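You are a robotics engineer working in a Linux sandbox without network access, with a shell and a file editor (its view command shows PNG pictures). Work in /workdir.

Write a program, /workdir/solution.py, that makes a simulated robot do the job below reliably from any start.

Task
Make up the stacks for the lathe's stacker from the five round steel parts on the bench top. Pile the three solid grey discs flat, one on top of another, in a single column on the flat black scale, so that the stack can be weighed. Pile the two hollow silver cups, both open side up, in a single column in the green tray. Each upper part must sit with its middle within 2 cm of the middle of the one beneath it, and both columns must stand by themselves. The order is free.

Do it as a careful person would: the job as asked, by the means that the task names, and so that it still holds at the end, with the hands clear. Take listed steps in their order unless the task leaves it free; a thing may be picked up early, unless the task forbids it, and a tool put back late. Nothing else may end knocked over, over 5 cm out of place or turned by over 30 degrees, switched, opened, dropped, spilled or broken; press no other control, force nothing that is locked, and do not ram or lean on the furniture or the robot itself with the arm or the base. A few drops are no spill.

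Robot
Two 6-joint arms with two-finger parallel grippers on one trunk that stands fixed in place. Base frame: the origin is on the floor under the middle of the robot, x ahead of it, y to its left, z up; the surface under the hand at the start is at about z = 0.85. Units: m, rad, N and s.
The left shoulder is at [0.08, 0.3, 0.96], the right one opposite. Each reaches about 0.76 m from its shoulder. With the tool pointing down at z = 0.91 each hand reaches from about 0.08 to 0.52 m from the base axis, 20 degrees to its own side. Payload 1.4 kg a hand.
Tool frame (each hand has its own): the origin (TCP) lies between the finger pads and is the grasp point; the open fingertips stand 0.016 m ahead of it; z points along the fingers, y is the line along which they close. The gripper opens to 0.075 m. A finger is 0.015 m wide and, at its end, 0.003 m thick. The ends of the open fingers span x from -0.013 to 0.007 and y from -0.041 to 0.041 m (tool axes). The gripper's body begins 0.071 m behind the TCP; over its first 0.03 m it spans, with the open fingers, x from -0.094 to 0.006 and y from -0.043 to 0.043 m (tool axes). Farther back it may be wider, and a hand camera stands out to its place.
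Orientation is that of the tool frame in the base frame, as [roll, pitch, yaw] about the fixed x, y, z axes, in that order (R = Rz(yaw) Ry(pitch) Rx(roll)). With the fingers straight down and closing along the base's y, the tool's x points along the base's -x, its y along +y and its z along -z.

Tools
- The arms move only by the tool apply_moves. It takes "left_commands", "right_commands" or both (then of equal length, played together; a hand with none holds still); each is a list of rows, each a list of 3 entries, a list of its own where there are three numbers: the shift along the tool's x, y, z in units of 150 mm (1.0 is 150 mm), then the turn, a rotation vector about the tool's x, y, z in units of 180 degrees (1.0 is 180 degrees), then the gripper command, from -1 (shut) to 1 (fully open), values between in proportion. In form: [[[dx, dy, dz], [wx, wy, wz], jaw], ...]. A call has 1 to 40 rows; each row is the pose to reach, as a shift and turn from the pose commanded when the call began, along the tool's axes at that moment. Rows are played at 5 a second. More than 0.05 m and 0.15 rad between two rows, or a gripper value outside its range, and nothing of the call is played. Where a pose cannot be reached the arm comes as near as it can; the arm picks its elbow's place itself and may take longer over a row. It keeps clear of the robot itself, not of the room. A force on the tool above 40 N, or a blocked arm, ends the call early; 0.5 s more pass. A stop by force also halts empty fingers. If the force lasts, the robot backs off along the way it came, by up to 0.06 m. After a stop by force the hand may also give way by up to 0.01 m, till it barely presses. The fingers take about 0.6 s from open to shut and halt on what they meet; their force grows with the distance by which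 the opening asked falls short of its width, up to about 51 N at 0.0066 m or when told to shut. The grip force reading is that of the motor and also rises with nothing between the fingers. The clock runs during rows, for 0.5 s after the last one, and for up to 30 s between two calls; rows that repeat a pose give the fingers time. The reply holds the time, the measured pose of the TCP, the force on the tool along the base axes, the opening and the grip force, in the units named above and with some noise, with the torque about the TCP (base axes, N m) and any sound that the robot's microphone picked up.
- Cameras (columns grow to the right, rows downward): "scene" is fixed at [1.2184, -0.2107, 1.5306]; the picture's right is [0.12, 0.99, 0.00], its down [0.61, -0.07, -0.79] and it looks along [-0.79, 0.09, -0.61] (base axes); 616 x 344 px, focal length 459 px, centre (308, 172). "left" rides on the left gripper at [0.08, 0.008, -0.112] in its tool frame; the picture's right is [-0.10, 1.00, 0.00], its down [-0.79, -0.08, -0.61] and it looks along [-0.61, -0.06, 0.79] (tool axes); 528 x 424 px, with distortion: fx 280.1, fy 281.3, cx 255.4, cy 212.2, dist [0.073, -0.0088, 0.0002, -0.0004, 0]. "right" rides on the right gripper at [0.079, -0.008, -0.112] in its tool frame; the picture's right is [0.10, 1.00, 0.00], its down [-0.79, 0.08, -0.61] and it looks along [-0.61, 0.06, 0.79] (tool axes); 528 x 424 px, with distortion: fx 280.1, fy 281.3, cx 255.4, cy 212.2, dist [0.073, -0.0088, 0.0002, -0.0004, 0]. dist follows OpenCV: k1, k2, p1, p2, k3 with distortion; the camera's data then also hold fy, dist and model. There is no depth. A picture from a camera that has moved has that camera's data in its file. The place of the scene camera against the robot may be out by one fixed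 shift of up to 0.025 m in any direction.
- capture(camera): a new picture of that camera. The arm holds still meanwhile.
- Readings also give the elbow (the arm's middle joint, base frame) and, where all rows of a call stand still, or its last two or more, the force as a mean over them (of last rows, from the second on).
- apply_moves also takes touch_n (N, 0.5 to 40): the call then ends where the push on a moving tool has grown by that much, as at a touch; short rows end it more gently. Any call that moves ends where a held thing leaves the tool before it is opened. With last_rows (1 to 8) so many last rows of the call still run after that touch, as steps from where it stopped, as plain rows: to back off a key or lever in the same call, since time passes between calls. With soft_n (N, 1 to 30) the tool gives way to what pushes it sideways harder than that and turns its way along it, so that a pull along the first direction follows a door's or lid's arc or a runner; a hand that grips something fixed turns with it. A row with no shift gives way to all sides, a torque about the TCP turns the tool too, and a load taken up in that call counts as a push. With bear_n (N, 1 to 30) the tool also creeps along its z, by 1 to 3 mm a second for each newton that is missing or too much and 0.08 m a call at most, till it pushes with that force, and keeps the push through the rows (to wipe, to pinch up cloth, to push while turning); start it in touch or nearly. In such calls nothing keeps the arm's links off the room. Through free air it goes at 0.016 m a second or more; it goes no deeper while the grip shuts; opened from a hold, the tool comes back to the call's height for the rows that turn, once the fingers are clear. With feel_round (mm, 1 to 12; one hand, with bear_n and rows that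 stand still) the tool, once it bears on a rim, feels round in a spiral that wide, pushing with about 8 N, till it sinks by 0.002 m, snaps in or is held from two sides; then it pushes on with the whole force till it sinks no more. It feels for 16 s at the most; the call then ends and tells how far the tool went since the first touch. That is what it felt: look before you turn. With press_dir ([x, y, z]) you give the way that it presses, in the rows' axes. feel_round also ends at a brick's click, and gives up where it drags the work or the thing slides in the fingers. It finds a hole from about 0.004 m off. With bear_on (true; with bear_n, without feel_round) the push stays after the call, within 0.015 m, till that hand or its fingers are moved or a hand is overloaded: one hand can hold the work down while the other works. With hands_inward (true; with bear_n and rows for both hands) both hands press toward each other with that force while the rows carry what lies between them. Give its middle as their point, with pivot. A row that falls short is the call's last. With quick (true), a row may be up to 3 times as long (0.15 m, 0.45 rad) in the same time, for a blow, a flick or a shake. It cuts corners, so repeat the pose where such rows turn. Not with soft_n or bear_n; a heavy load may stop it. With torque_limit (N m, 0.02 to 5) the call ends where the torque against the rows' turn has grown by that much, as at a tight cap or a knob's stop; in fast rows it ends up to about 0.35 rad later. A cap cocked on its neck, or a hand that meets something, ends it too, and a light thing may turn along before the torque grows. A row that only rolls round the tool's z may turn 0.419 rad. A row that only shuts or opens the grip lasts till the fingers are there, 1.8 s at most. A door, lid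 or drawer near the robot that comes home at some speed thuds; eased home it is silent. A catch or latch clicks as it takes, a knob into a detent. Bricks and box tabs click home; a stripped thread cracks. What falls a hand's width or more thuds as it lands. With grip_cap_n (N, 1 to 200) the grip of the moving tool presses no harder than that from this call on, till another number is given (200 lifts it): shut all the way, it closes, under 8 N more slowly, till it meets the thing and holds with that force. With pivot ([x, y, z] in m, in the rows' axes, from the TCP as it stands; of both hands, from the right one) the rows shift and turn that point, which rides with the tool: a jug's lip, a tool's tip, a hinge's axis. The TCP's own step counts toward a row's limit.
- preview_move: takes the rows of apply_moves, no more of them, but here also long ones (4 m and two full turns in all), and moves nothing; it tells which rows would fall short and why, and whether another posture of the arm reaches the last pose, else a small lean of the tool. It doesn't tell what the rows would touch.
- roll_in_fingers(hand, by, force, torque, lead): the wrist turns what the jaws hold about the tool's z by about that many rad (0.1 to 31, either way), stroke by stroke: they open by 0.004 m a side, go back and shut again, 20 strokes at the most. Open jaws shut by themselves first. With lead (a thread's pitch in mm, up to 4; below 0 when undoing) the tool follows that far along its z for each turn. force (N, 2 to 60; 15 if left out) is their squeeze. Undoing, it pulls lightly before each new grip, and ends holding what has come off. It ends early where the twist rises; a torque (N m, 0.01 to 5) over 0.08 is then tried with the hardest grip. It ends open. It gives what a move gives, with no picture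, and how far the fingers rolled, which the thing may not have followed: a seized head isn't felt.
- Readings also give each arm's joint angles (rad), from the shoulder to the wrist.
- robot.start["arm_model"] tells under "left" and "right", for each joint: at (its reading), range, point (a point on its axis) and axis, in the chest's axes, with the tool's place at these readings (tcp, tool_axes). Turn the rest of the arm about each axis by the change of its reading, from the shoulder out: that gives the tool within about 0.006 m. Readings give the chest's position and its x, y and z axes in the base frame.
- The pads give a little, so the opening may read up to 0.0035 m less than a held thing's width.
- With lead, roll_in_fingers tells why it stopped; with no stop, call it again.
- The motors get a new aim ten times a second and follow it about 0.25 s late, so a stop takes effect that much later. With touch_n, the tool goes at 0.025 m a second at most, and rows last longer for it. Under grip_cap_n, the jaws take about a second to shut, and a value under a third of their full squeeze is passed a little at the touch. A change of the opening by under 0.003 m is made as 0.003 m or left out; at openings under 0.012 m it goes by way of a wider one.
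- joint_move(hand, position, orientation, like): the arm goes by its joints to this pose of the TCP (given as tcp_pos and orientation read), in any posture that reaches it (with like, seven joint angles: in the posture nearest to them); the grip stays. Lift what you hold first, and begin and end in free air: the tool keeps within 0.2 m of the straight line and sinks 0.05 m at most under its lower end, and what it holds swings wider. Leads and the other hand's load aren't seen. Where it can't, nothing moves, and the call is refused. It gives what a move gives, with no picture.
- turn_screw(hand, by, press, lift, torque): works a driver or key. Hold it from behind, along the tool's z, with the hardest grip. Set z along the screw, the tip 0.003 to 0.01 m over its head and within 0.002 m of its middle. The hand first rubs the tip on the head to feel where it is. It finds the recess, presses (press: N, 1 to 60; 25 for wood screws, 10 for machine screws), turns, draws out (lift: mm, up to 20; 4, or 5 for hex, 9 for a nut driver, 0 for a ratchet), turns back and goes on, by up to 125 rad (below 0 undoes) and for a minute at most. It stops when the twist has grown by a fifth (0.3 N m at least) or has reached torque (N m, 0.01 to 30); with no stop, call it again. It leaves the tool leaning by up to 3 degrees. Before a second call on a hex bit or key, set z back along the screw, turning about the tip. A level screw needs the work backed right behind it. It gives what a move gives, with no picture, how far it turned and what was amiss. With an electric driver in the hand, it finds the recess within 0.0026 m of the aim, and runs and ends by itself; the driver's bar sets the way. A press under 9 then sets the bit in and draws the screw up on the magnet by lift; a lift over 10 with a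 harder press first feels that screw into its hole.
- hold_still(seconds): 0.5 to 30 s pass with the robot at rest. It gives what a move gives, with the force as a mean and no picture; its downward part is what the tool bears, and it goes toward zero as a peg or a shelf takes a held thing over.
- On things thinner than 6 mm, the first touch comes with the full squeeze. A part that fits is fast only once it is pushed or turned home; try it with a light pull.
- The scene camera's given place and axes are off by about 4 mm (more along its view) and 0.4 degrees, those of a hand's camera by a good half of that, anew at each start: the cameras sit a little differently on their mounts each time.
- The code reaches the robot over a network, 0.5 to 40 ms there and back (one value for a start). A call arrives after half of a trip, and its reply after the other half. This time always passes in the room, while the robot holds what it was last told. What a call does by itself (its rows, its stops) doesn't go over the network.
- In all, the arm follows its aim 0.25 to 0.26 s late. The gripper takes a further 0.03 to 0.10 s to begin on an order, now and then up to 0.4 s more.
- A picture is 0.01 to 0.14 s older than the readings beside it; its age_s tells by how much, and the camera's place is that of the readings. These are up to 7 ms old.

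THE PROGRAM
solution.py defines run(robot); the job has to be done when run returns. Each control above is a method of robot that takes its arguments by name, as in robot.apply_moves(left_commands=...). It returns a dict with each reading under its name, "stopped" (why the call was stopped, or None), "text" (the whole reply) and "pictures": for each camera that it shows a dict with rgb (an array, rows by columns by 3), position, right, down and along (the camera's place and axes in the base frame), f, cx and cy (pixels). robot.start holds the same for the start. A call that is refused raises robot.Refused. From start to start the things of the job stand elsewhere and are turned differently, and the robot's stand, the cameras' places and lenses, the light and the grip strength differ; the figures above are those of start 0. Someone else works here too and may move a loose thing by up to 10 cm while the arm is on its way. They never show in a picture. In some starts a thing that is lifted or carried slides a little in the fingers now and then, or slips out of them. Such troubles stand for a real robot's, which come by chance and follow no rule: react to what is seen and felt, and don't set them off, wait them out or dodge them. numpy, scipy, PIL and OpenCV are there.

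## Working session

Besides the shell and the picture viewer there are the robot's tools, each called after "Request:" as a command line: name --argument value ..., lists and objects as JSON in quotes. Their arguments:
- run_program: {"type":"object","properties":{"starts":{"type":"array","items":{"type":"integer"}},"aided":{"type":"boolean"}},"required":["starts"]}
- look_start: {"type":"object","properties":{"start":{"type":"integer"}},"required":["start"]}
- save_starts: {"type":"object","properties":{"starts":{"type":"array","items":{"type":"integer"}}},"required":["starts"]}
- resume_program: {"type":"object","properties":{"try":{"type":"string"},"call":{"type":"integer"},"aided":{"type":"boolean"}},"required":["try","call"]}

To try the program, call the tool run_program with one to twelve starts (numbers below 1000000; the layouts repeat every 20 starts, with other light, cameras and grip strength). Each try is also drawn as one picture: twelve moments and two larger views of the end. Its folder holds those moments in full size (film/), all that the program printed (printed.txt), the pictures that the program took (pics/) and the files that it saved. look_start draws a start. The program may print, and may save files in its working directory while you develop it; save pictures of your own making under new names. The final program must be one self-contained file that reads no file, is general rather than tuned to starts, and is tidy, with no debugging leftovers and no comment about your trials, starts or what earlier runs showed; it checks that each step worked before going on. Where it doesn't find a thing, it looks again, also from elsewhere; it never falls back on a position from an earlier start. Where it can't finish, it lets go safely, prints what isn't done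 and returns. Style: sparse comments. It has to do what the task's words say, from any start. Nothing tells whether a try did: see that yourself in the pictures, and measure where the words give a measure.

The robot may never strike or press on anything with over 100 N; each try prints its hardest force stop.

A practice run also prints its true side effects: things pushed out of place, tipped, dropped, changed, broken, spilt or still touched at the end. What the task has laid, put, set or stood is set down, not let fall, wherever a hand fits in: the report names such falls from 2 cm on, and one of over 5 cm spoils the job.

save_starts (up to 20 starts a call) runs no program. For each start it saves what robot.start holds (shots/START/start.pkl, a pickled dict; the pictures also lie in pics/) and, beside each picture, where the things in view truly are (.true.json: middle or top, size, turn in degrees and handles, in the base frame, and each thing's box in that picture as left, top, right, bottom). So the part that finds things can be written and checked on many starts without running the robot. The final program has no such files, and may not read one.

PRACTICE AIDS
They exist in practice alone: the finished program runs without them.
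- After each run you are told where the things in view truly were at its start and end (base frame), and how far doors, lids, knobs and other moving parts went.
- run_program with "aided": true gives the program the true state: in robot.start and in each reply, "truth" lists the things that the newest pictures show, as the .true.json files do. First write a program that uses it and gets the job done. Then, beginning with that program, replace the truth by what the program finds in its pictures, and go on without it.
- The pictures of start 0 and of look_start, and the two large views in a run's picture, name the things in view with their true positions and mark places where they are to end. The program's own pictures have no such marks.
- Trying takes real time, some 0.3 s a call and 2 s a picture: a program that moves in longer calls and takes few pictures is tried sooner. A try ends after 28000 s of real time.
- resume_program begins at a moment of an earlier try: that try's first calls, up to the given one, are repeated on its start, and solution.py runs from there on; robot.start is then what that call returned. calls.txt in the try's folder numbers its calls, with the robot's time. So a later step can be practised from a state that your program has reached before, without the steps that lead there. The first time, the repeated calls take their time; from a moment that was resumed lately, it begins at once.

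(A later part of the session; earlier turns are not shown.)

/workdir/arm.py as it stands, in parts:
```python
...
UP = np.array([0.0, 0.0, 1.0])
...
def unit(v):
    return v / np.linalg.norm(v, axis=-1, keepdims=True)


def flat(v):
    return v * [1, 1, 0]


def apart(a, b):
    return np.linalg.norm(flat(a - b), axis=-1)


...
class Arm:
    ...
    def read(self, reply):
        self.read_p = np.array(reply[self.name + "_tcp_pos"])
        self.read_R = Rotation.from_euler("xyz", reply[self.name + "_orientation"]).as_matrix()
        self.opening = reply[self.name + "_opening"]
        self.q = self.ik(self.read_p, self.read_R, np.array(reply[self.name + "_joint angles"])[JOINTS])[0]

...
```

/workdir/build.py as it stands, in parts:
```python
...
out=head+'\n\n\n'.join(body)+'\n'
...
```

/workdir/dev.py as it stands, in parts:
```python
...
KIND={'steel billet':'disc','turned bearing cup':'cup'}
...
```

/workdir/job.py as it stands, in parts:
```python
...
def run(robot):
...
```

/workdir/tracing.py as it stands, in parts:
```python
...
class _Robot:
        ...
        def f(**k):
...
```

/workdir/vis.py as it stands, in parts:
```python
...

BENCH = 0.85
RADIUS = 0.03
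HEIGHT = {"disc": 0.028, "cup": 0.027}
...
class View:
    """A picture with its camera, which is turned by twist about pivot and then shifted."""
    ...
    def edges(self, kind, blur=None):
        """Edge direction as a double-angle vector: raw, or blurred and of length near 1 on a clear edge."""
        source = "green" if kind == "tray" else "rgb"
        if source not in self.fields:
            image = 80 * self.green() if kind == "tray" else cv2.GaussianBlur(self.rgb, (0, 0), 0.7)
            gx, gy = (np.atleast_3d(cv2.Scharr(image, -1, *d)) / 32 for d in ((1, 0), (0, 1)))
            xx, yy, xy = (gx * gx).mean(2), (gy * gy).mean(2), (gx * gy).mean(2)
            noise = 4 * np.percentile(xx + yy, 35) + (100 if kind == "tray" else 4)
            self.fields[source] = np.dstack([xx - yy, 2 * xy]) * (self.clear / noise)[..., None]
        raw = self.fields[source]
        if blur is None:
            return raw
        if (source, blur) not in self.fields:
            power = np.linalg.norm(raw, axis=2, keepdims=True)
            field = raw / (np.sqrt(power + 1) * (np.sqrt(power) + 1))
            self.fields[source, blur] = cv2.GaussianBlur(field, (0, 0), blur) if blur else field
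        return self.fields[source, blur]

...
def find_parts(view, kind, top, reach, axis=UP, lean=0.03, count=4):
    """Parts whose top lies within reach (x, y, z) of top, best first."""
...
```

View /workdir/v/t.png

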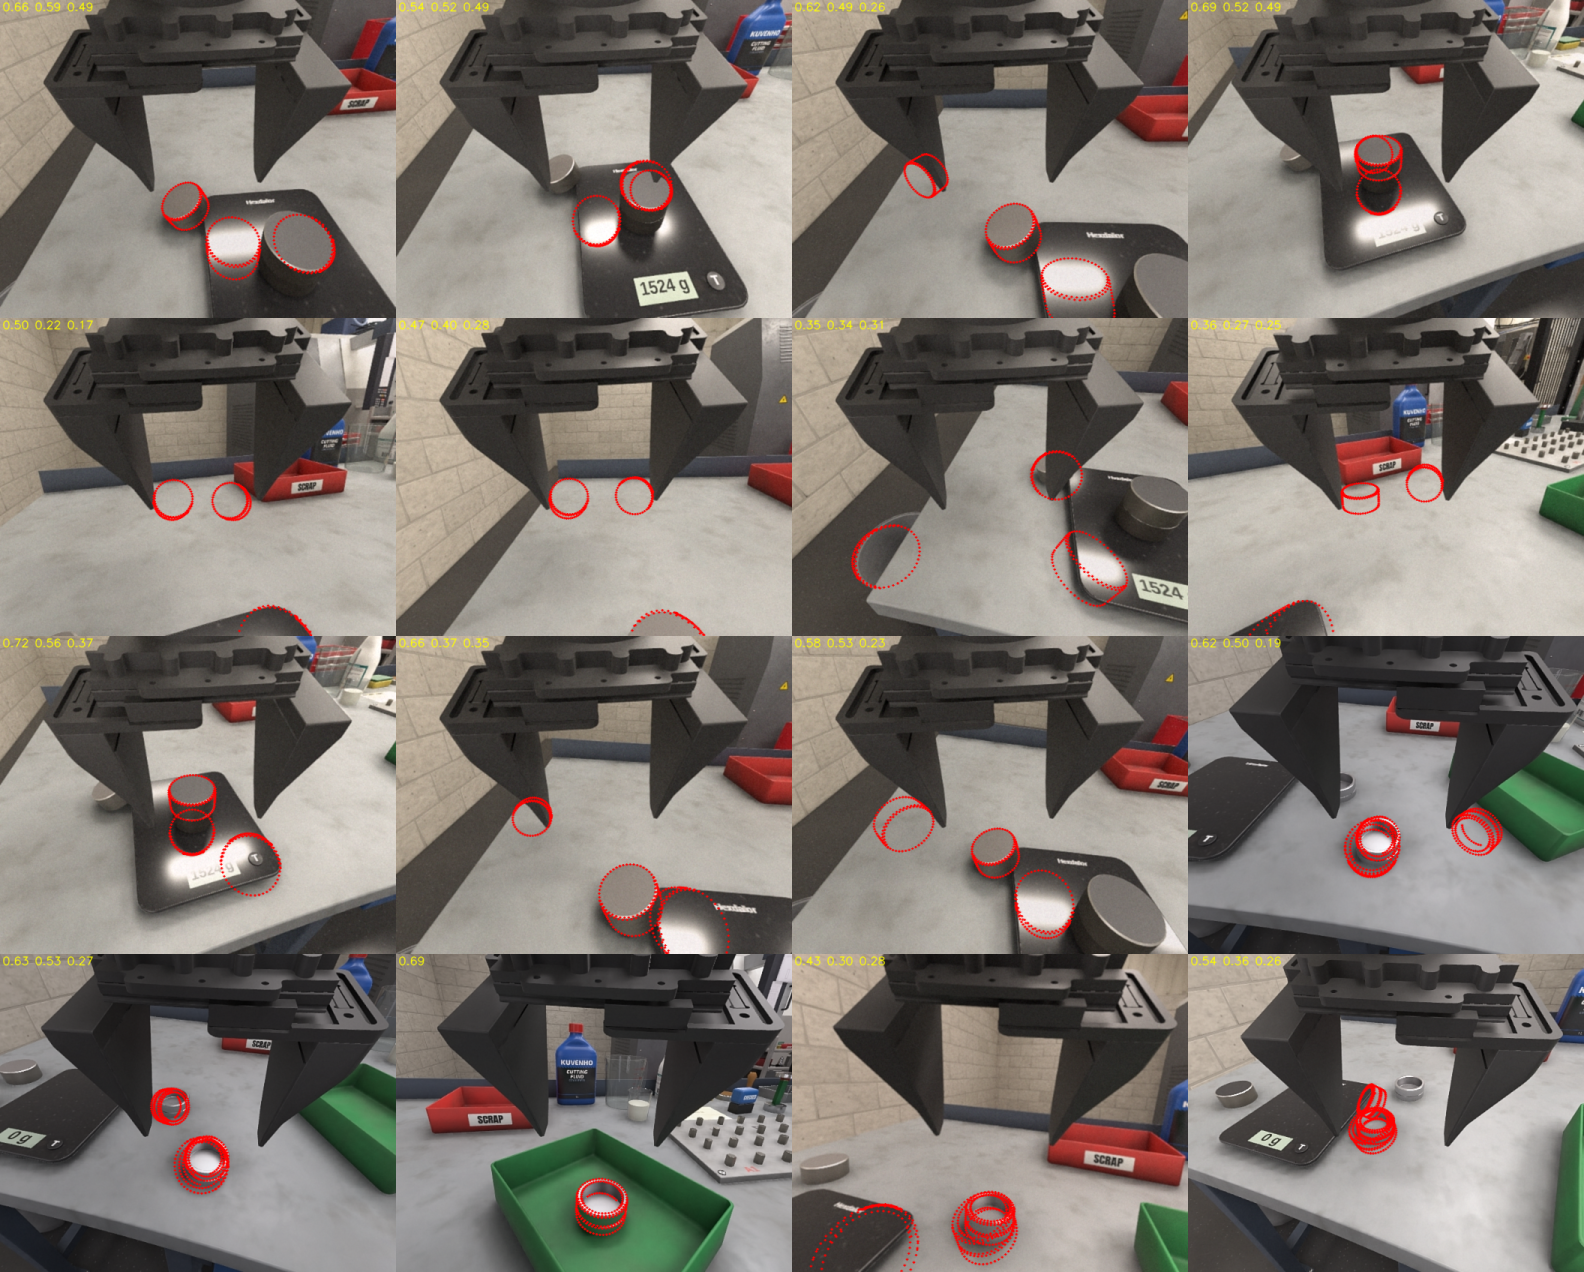

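```bash
cd /workdir && sed -n '/^def part_outline/,/^def box_outline/p' vis.py && cat /tmp/g1.py | head -14
```

```text
def part_outline(kind, tops, axis, eye, n):
    """Points and tangents along the edges that parts with these top middles show to the eye."""
    away = eye - tops
    away = away - (away @ axis)[..., None] * axis
    u = unit(away)[..., None, :]
    v = np.cross(axis, u)
    limb = np.arccos(np.minimum(RADIUS / np.linalg.norm(away, axis=-1), 0.9))[..., None, None]
    points, tangents = [], []
    for radius, depth, first, last in ARCS[kind]:
        quarter = limb if first < 0 and depth > 0.002 else np.full_like(limb, np.pi / 2)
        angle = np.linspace(first, last, n * (last - first) // 180)[:, None] / 90 * quarter
        points.append(radius * (np.cos(angle) * u + np.sin(angle) * v) - depth * axis)
        tangents.append(np.cos(angle) * v - np.sin(angle) * u)
    depth = np.linspace(0.004, 0.023, n // 3)[:, None]
    for side in (-1, 1):
        points.append(RADIUS * (np.cos(limb) * u + side * np.sin(limb) * v) - depth * axis)
        tangents.append(np.broadcast_to(axis, points[-1].shape))
    return tops[..., None, :] + np.concatenate(points, -2), np.concatenate(tangents, -2)


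def box_outline(kind, feet, yaw, eye, n):
import sys,time,re; sys.path.insert(0,'/workdir')
from dev import *
from multiprocessing import Pool
def general(view,kind,point):
    found=[]
    for lean,n in((0,1),(25,6),(55,8),(90,10)):
        for az in np.arange(n)*2*np.pi/n:
            axis=turn(az*UP)@turn([0,np.radians(lean),0])@UP
            if axis@unit(view.eye-point)<.15: continue
            top=flat(point)+(BENCH+.008+RADIUS*np.hypot(*axis[:2])+HEIGHT[kind]*axis[2]/2)*UP+HEIGHT[kind]/2*axis
            found+=find_parts(view,kind,top,(.11,.11,.018),axis,.2 if lean else .06,3)
    return distinct([f for f in found if f.axis@unit(view.eye-f.top)>.35])
def one(a):
    run,n,kind=a
```

```bash
cd /workdir && python - <<'E'
def sub(f,a,b):
    s=open(f).read(); assert s.count(a)==1,(f,a,s.count(a)); open(f,'w').write(s.replace(a,b))
sub('vis.py','''            power = np.linalg.norm(raw, axis=2, keepdims=True)
            field = raw / (np.sqrt(power + 1) * (np.sqrt(power) + 1))
''','''            power = np.linalg.norm(raw, axis=2)
            shading = 1 + KK[0] * cv2.erode(power, np.ones((7, 7), np.uint8))
            field = raw / (np.sqrt(power + shading) * (np.sqrt(power) + np.sqrt(shading)))[..., None]
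''')
sub('vis.py','BENCH = 0.85\n','KK = [0]\nBENCH = 0.85\n')
E
cat > /tmp/k1.py <<'E'
import sys,glob,pickle; sys.path.insert(0,'/workdir')
from dev import *
import vis
from multiprocessing import Pool
def one(run):
    st,L=pickle.load(open(f'{run}/log.pkl','rb')); out=[]
    for n,cam,last,r in L:
        if cam=='scene' or (run.endswith('24') and n>200): continue
        tcp=np.array(last[cam+'_tcp_pos']); kind='disc' if cam=='left' else 'cup'
        if last[cam+'_opening']<.07 or tcp[2]<.975: continue
        point=flat(tcp+.09*unit(flat(tcp-[.08,.3 if cam=='left' else -.3,0])))+.885*UP
        row=[]
        for k in(0,4,12):
            vis.KK[0]=k; v=View(r['pictures'][cam])
            F=find_parts(v,kind,point,(.11,.11,.03),lean=.06,count=10); T=[t for t in r['truth'] if t['name'] in KIND]
            tr=[f for f in F if any(KIND[t['name']]==kind and np.linalg.norm(t['centre']-f.middle)<.04 and apart(f.top,point)<.05 for t in T)]
            fa=[f for f in F if all(np.linalg.norm(t['centre']-f.middle)>.05 for t in T)]
            row.append((max([f.score for f in tr],default=np.nan),max([f.score for f in fa],default=0)))
        out.append((run,n,kind,row))
    return out
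if __name__=='__main__':
    D=sum(Pool(2).map(one,[f'runs/012_start{s}' for s in(24,20,22,27,28,30,33,25)],1),[]); pickle.dump(D,open('/tmp/K.pkl','wb'))
    for kind in('disc','cup'):
        A=np.array([d[3] for d in D if d[2]==kind]); print(kind,len(A))
        for i in range(3): print(' true',np.sort(A[:,i,0])[:6].round(2),np.nanmedian(A[:,i,0]).round(2),'false',np.sort(A[:,i,1])[::-1][:8].round(2))
E
time OMP_NUM_THREADS=1 timeout 570 python /tmp/k1.py
```

```text
disc 81
 true [0.32 0.32 0.33 0.39 0.4  0.41] 0.62 false [0.59 0.57 0.56 0.55 0.52 0.52 0.51 0.51]
 true [0.31 0.31 0.31 0.32 0.33 0.34] 0.6 false [0.51 0.45 0.43 0.43 0.4  0.39 0.39 0.39]
 true [0.29 0.3  0.31 0.33 0.38 0.39] 0.58 false [0.47 0.43 0.42 0.4  0.38 0.38 0.37 0.36]
cup 48
 true [0.44 0.46 0.46 0.47 0.47 0.48] 0.54 false [0.41 0.41 0.4  0.35 0.35 0.32 0.32 0.3 ]
 true [0.41 0.44 0.44 0.45 0.45 0.45] 0.5 false [0.36 0.36 0.32 0.28 0.27 0.25 0.24 0.22]
 true [0.37 0.41 0.41 0.42 0.43 0.43] 0.48 false [0.45 0.34 0.34 0.3  0.29 0.26 0.21 0.2 ]
real	2m46.825s
user	4m10.209s
sys	0m8.655s
```

```bash
cd /workdir && ls && cat build.py && cat arm.py
```

```text
arm.py
arm_old.py
build.py
collect.py
dev.py
job.py
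kin.py
pics
runs
sheet.py
shots
solution.py
start0
tracing.py
v
vis.py
import re,sys
src=[open(f).read() for f in('arm.py','vis.py','job.py')]
body=[re.sub(r'^(from|import) .*\n','',s,flags=re.M).strip('\n') for s in src]
head='''"""Stacks the two cups in the green tray and the three discs on the scale."""
from contextlib import suppress
from dataclasses import dataclass

import cv2
import numpy as np
from scipy.spatial.transform import Rotation

'''
out=head+'\n\n\n'.join(body)+'\n'
if len(sys.argv)>1: out+=open('tracing.py').read()
open('solution.py','w').write(out)
import numpy as np
from scipy.spatial.transform import Rotation

UP = np.array([0.0, 0.0, 1.0])
JOINTS = [0, 1, 3, 4, 5, 6]
FRICTION = np.array([0.004, 0.012, 0.009, 0.008, 0.005, 0.005])
SOFTNESS = np.array([0.0, 1 / 80, 1 / 80, 1 / 12, 1 / 12, 1 / 12])


class Trouble(Exception):
    pass


def unit(v):
    return v / np.linalg.norm(v, axis=-1, keepdims=True)


def flat(v):
    return v * [1, 1, 0]


def apart(a, b):
    return np.linalg.norm(flat(a - b), axis=-1)


def turn(v):
    return Rotation.from_rotvec(v).as_matrix()


def turn_of(R):
    return Rotation.from_matrix(R).as_rotvec()


def hand_axes(heading, tilt):
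    """Fingers closing level, pointing down but for a tilt toward the heading."""
    c, s, C, S = np.cos(heading), np.sin(heading), np.cos(tilt), np.sin(tilt)
    return np.array([[-C * c, -C * s, -S], [-s, c, 0], [S * c, S * s, -C]]).T


class Arm:
    """Steers one soft arm by its joints, ahead of friction and sag.

    p and R are the tool's pose as read, put right by the offset and twist that the hand camera has shown.
    """

    def __init__(self, robot, name):
        self.robot, self.name = robot, name
        model, chest = robot.start["arm_model"][name], np.array(robot.start["chest position"])
        self.at = np.array(model["at"])[JOINTS]
        self.points = np.array(model["point"])[JOINTS] + chest
        self.axes = unit(np.array(model["axis"])[JOINTS])
        self.limits = np.array(model["range"])[JOINTS].T
        self.tcp = np.array(model["tcp"]) + chest
        self.tool = turn(turn_of(np.array(model["tool_axes"]).T))
        self.offset, self.twist = np.zeros(3), np.eye(3)
        self.jaw, self.load, self.bias = 1.0, 0.0, np.zeros(6)
        self.read(robot.start)
        self.command = self.q.copy()

    @property
    def p(self):
        return self.read_p + self.offset

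    @property
    def R(self):
        return self.read_R @ self.twist

    def read(self, reply):
        self.read_p = np.array(reply[self.name + "_tcp_pos"])
        self.read_R = Rotation.from_euler("xyz", reply[self.name + "_orientation"]).as_matrix()
        self.opening = reply[self.name + "_opening"]
        self.q = self.ik(self.read_p, self.read_R, np.array(reply[self.name + "_joint angles"])[JOINTS])[0]

    def call(self, control, **arguments):
        try:
            reply = control(**arguments)
        except self.robot.Refused as refusal:
            raise Trouble(str(refusal))
        self.read(reply)
        return reply["stopped"]

    def fk(self, q):
        R, t, axes, points = np.eye(3), np.zeros(3), [], []
        for Q, axis, point in zip(turn(self.axes * (q - self.at)[:, None]), self.axes, self.points):
            axes.append(R @ axis)
            points.append(R @ point + t)
            t, R = t + R @ (point - Q @ point), R @ Q
        p = R @ self.tcp + t
        return p, R @ self.tool, np.vstack([np.cross(axes, p - np.array(points)).T, np.array(axes).T])

    def ik(self, p, R, q):
        q = np.array(q, float)
        weight = np.array([1, 1, 1, 0.1, 0.1, 0.1])
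        for _ in range(20):
            at, axes, J = self.fk(q)
            e, J = np.r_[p - at, turn_of(R @ axes.T)] * weight, J * weight[:, None]
            if np.abs(e).max() < 1e-5:
                break
            step = np.linalg.solve(J.T @ J + 1e-6 * np.eye(6), J.T @ e)
            q += step * min(1.0, 0.4 / np.abs(step).max())
            q[2] = max(q[2], 0.3)
        return q, np.abs(e).max() < 1e-3

    def bearing(self, p):
        return np.arctan2(*(p - self.points[0])[1::-1])

    def strain(self, p, R):
        """Zero for an easy pose; grows toward a straight elbow, the joints' limits and a load held far out."""
        q, reached = self.ik(p - self.offset, R @ self.twist.T, [0.0, 0.5, 1.2, 0.9, 1.57, 0.0])
        room = np.minimum(q - self.limits[0], self.limits[1] - q).min()
        if not reached or room < 0.02:
            return np.inf
        excess = np.array([(0.85 - q[2]) / 0.15, (0.15 - room) / 0.05, (self.load * apart(p, self.points[1]) - 3.2) / 0.1])
        return np.sum(np.maximum(excess, 0) ** 2)

    def sag(self, q, load):
        return -load * SOFTNESS * self.fk(q)[2][2]

    def play(self, commands):
        path = [self.command]
        for q in commands:
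            (p, R, _), (at, axes, _) = self.fk(path[-1]), self.fk(q)
            pieces = int(max(np.linalg.norm(at - p) / 0.04, np.linalg.norm(turn_of(R.T @ axes)) / 0.12)) + 1
            path += list(np.linspace(path[-1], q, pieces + 1)[1:])
        for first in range(1, len(path), 40):
            p, R, _ = self.fk(self.command)
            rows = [[(R.T @ (at - p) / 0.15).tolist(), (turn_of(R.T @ axes) / np.pi).tolist(), self.jaw]
                    for at, axes, _ in map(self.fk, path[first:first + 40])]
            stopped = self.call(self.robot.apply_moves, **{self.name + "_commands": rows})
            self.command = path[first + len(rows) - 1]
            if stopped:
                self.load = self.load if self.holds() else 0.0
                self.command = self.q - self.sag(self.q, self.load)
                self.jump(*self.fk(self.command)[:2])
                raise Trouble(stopped)

    def move(self, p, R, step=0.025, load=None, learn=True):
        """Goes straight to a pose while the weight borne changes to load. Learn only in free air."""
        load = self.load if load is None else load
        shift, spin = p - self.p, turn_of(R @ self.R.T)
        n = max(2, int(max(np.linalg.norm(shift) / step, np.linalg.norm(spin) / 0.09, abs(load - self.load) / 1.3)) + 1)
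        q, commands = self.q, []
        lead = self.command - q + self.sag(q, self.load) + self.bias
        for t in np.arange(1, n + 1) / n:
            new = self.ik(self.read_p + t * shift, turn(t * spin) @ self.read_R, q)[0]
            way = np.clip((new - q) / 0.001, -1, 1)
            lead += np.abs(way) * (np.sign(way) * FRICTION - lead)
            q = new
            command = q + lead - self.bias - self.sag(q, self.load + t * (load - self.load))
            commands.append(np.clip(command, self.limits[0] + 0.02, self.limits[1] - 0.02))
        before, self.load = self.q, load
        self.play(commands + commands[-1:])
        if learn and self.q[2] > 0.65:
            lag = self.q - self.command - self.sag(self.q, load) - self.bias
            sliding = (np.abs(self.q - before) > 0.004) & (np.abs(way) > 0.99)
            error = np.where(sliding, lag + lead, lag - np.clip(lag, -FRICTION, FRICTION))
            self.bias = np.clip(self.bias + 0.7 * error, -0.06, 0.06)

    def settle(self, p, R):
        for _ in range(3):
            self.move(p, R, 0.015)
            if np.abs(p - self.p).max() < 0.002:
                break

    def jump(self, p, R):
        """Goes by joint_move, which also makes the commanded pose known again."""
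        angles = Rotation.from_matrix(R).as_euler("xyz")
        q = self.ik(p, R, self.q)[0]
        self.call(self.robot.joint_move, hand=self.name, position=p.tolist(), orientation=angles.tolist(),
                  like=np.insert(q, 2, 0.0).tolist())
        self.command, self.bias = q, np.zeros(6)

    def grip(self, jaw):
        self.jaw = jaw
        self.play([self.command] * 6)

    def holds(self):
        return self.jaw < 0 and self.opening > 0.02
```

```bash
cd /workdir && cat vis.py
```

```text
from dataclasses import dataclass

import cv2
import numpy as np
from arm import *

KK = [0]
BENCH = 0.85
RADIUS = 0.03
HEIGHT = {"disc": 0.028, "cup": 0.027}
# Edges of a part: radius, depth below its top, and the arc that shows (degrees from the side facing the eye).
ARCS = {
    "disc": [(0.0298, 0.0012, -90, 90), (0.0286, 0.0, -80, 80), (0.0292, 0.0002, 80, 280), (0.0298, 0.0272, -90, 90)],
    "cup": [(0.0300, 0.0012, -90, 90), (0.0300, 0.0012, 80, 280), (0.0288, 0.0, -70, 70), (0.0256, 0.0, -70, 70),
            (0.0246, 0.0008, 55, 305), (0.0300, 0.0135, -70, 70), (0.0300, 0.0163, -80, 80),
            (0.0298, 0.0262, -90, 90), (0.0245, 0.0200, 130, 230)],
}
BOX = np.array([0.11, 0.085])
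BOX_TOP = {"scale": 0.018, "tray": 0.055}
BOX_FLOOR = {"scale": 0.018, "tray": 0.004}


@dataclass
class Part:
    kind: str
    top: np.ndarray
    axis: np.ndarray
    score: float = 0.0

    @property
    def middle(self):
        return self.top - self.axis * HEIGHT[self.kind] / 2


@dataclass
class Box:
    kind: str
    foot: np.ndarray
    yaw: float
    score: float = 0.0

    def outside(self, points):
        """Signed distance from the outline, seen from above."""
        excess = np.abs(((points - self.foot) @ turn(self.yaw * UP))[..., :2]) - BOX
        return np.linalg.norm(np.maximum(excess, 0), axis=-1) + np.minimum(excess.max(-1), 0)


def sample(image, uv):
    flat = uv.reshape(-1, 2).astype(np.float32)
    pad = -len(flat) % 1024
    grid = np.vstack([flat, np.zeros((pad, 2), np.float32)]).reshape(-1, 1024, 2)
    out = cv2.remap(image, grid, None, cv2.INTER_LINEAR)
    return out.reshape(len(flat) + pad, -1)[:len(flat)].reshape(uv.shape[:-1] + image.shape[2:])


class View:
    """A picture with its camera, which is turned by twist about pivot and then shifted."""

    def __init__(self, picture, shift=np.zeros(3), pivot=np.zeros(3), twist=np.eye(3)):
        self.rgb = picture["rgb"].astype(np.float32)
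        self.eye = shift + pivot + twist @ (np.array(picture["position"]) - pivot)
        self.axes = twist @ turn(turn_of(np.array([picture["right"], picture["down"], picture["along"]]).T))
        self.focal = np.array([picture["f"], picture.get("fy", picture["f"])])
        self.centre = np.array([picture["cx"], picture["cy"]])
        self.dist = np.array(picture.get("dist", np.zeros(5)), float)
        self.clear = np.ones(self.rgb.shape[:2], np.float32)
        self.fields = {}

    def project(self, points):
        local = (points - self.eye) @ self.axes
        xy = local[..., :2] / np.maximum(local[..., 2:], 0.01)
        r2 = np.minimum((xy * xy).sum(-1, keepdims=True), 2.0)
        return xy * (1 + r2 * (self.dist[0] + r2 * self.dist[1])) * self.focal + self.centre

    def hide(self, points):
        hull = cv2.convexHull(self.project(points).round().astype(np.int32))
        cv2.fillConvexPoly(self.clear, hull, 0)
        cv2.polylines(self.clear, [hull], True, 0, 7)
        self.fields = {}

    def green(self):
        red, green, blue = np.moveaxis(cv2.GaussianBlur(self.rgb, (0, 0), 0.7), 2, 0)
        return np.clip(((green - np.maximum(red, blue)) / (green + 10) - 0.06) / 0.14, 0, 1)

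    def edges(self, kind, blur=None):
        """Edge direction as a double-angle vector: raw, or blurred and of length near 1 on a clear edge."""
        source = "green" if kind == "tray" else "rgb"
        if source not in self.fields:
            image = 80 * self.green() if kind == "tray" else cv2.GaussianBlur(self.rgb, (0, 0), 0.7)
            gx, gy = (np.atleast_3d(cv2.Scharr(image, -1, *d)) / 32 for d in ((1, 0), (0, 1)))
            xx, yy, xy = (gx * gx).mean(2), (gy * gy).mean(2), (gx * gy).mean(2)
            noise = 4 * np.percentile(xx + yy, 35) + (100 if kind == "tray" else 4)
            self.fields[source] = np.dstack([xx - yy, 2 * xy]) * (self.clear / noise)[..., None]
        raw = self.fields[source]
        if blur is None:
            return raw
        if (source, blur) not in self.fields:
            power = np.linalg.norm(raw, axis=2)
            shading = 1 + KK[0] * cv2.erode(power, np.ones((7, 7), np.uint8))
            field = raw / (np.sqrt(power + shading) * (np.sqrt(power) + np.sqrt(shading)))[..., None]
            self.fields[source, blur] = cv2.GaussianBlur(field, (0, 0), blur) if blur else field
        return self.fields[source, blur]

    def trace(self, points, tangents):
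        uv = self.project(points)
        along = unit(self.project(points + 1e-3 * tangents) - uv + 1e-9)
        return uv, along[..., ::-1] * [1, -1]

    def match(self, kind, outline, blur=0.0):
        uv, normal = self.trace(*outline)
        seen = sample(self.clear, uv).mean(-1)
        return strength(self.edges(kind, blur), uv, normal).mean(-1) / (0.3 + 0.7 * seen)

    def fit(self, kind, shape, spread, widths=(3, 3, 2, 2, 1.5, 1, 1, 1)):
        """Pulls the outline shape(x) onto the picture's edges; x starts at zero, with this prior spread."""
        x, spread = np.zeros(len(spread)), np.array(spread)
        for width in widths:
            uv, normal = self.trace(*shape(x))
            J = np.stack([((self.project(shape(x + 0.01 * d)[0]) - uv) * normal).sum(-1) * 100
                          for d in np.diag(spread)], -1)
            t = np.linspace(-2.5, 2.5, 21) * width
            raw = strength(self.edges(kind), uv[:, None] + t[:, None] * normal[:, None], normal[:, None])
            pull = np.maximum(raw, 0) * np.exp(-0.5 * (t / width) ** 2) + 1e-6
            miss = (pull * t).sum(1) / pull.sum(1)
            weight = pull.max(1) / (pull.max(1) + 2) / (1 + (miss / width) ** 2) / (0.5 + width) ** 2
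            x += 1.4 * spread * np.linalg.solve(J.T @ (J * weight[:, None]) + np.eye(len(x)),
                                                J.T @ (weight * miss) - x / spread)
        return x, float(self.match(kind, shape(x)))


def strength(field, uv, normal):
    value = sample(field, uv)
    return (value[..., 0] * (normal[..., 0] ** 2 - normal[..., 1] ** 2)
            + value[..., 1] * 2 * normal[..., 0] * normal[..., 1])


def part_outline(kind, tops, axis, eye, n):
    """Points and tangents along the edges that parts with these top middles show to the eye."""
    away = eye - tops
    away = away - (away @ axis)[..., None] * axis
    u = unit(away)[..., None, :]
    v = np.cross(axis, u)
    limb = np.arccos(np.minimum(RADIUS / np.linalg.norm(away, axis=-1), 0.9))[..., None, None]
    points, tangents = [], []
    for radius, depth, first, last in ARCS[kind]:
        quarter = limb if first < 0 and depth > 0.002 else np.full_like(limb, np.pi / 2)
        angle = np.linspace(first, last, n * (last - first) // 180)[:, None] / 90 * quarter
        points.append(radius * (np.cos(angle) * u + np.sin(angle) * v) - depth * axis)
        tangents.append(np.cos(angle) * v - np.sin(angle) * u)
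    depth = np.linspace(0.004, 0.023, n // 3)[:, None]
    for side in (-1, 1):
        points.append(RADIUS * (np.cos(limb) * u + side * np.sin(limb) * v) - depth * axis)
        tangents.append(np.broadcast_to(axis, points[-1].shape))
    return tops[..., None, :] + np.concatenate(points, -2), np.concatenate(tangents, -2)


def box_outline(kind, feet, yaw, eye, n):
    points, tangents = [], []
    for side in range(4):
        out, along, _ = turn((yaw + side * np.pi / 2) * UP).T
        facing = (eye - feet) @ out > BOX[side % 2]
        middle = feet + BOX[side % 2] * out + np.where(facing, 0.002, BOX_TOP[kind])[..., None] * UP
        points.append(middle[..., None, :] + np.linspace(-0.8, 0.8, n)[:, None] * BOX[1 - side % 2] * along)
        tangents.append(np.broadcast_to(along, points[-1].shape))
    return np.concatenate(points, -2), np.concatenate(tangents, -2)


def lattice(centre, reach, steps):
    lines = [np.linspace(-r, r, 2 * round(r / s) + 1) * (round(r / s) > 0) for r, s in zip(reach, steps)]
    return centre + np.stack(np.meshgrid(*lines), -1).reshape(-1, 3)


def peaks(points, scores, gap, count):
    scores = scores.copy()
    for _ in range(count):
        best = scores.argmax()
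        yield best
        scores[np.linalg.norm(points - points[best], axis=1) < gap] = -1


def find_parts(view, kind, top, reach, axis=UP, lean=0.03, count=4):
    """Parts whose top lies within reach (x, y, z) of top, best first."""
    distance = np.linalg.norm(top - view.eye)
    pixel = distance / view.focal[0]
    step = max(0.0015, 2.2 * pixel, np.sqrt(reach[0] * reach[1]) / 70)
    tops = lattice(top, reach, (step, step, 0.05 * distance))
    blur = round(0.55 * step / pixel, 1) if pixel < 0.0015 else 0.8
    scores = np.concatenate([view.match(kind, part_outline(kind, some, axis, view.eye, 8), blur)
                             for some in np.array_split(tops, len(tops) // 4000 + 1)])
    u = unit(np.cross(axis, [0.6, 0.8, 0.01]))
    tips = np.array([u, np.cross(axis, u)])
    found = []
    for guess in tops[list(peaks(tops, scores, max(0.008, 7 * step), count))]:
        x, score = view.fit(kind, lambda x: part_outline(kind, guess + x[:3], turn(x[3:] @ tips) @ axis, view.eye, 24),
                            [0.02, 0.02, min(0.01, reach[2]), lean, lean])
        if np.all(np.abs(guess + x[:3] - top) < np.add(reach, 0.01)):
            found.append(Part(kind, guess + x[:3], turn(x[3:] @ tips) @ axis, score))
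    return distinct(found)


def distinct(parts):
    kept = []
    for part in sorted(parts, key=lambda part: -part.score):
        if all(np.linalg.norm(part.top - other.top) > 0.05 for other in kept):
            kept.append(part)
    return kept


def hollowness(view, part):
    angle = np.linspace(0, 2 * np.pi, 16, endpoint=False)[:, None]
    u = unit(np.cross(part.axis, [0.6, 0.8, 0.01]))
    ring = np.cos(angle) * u + np.sin(angle) * np.cross(part.axis, u)
    grey = sample(view.rgb, view.project(part.top + np.vstack([r * ring for r in (0.008, 0.014, 0.02)]))).mean(-1)
    return grey.std() / (grey.mean() + 1)


def find_box(view, kind, foot, reach, yaws):
    pixel = np.linalg.norm(foot - view.eye) / view.focal[0]
    step = max(0.004, 4 * pixel)
    feet = lattice(foot, (*reach[:2], 0), (step, step, 1))
    blur = round(0.7 * step / pixel, 1)
    scores = np.array([view.match(kind, box_outline(kind, feet, yaw, view.eye, 6), blur) for yaw in yaws])
    found = []
    for best in peaks(feet, scores.max(0), 0.03, 10):
        guess, yaw = feet[best], yaws[scores[:, best].argmax()]
        x, score = view.fit(kind, lambda x: box_outline(kind, guess + x[:3], yaw + x[3], view.eye, 24),
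                            [0.02, 0.02, reach[2], 0.1], (5, 5, 4, 3, 2, 2, 1.5, 1))
        box = Box(kind, guess + x[:3], yaw + x[3], score)
        face = lattice(np.zeros(3), (0.08, 0.06, 0), (0.02, 0.02, 1)) @ turn(box.yaw * UP).T
        uv = view.project(box.foot + face + BOX_TOP[kind] * UP)
        seen = sample(view.clear, uv) > 0.5
        if seen.sum() > 8:
            colour = sample(view.rgb, uv[seen])
            if (np.mean(sample(view.green(), uv[seen])) > 0.4 if kind == "tray"
                    else np.median(np.ptp(colour, axis=1) / (colour.max(1) + 20)) < 0.3):
                found.append(box)
    return max(found, key=lambda box: box.score, default=None)
```

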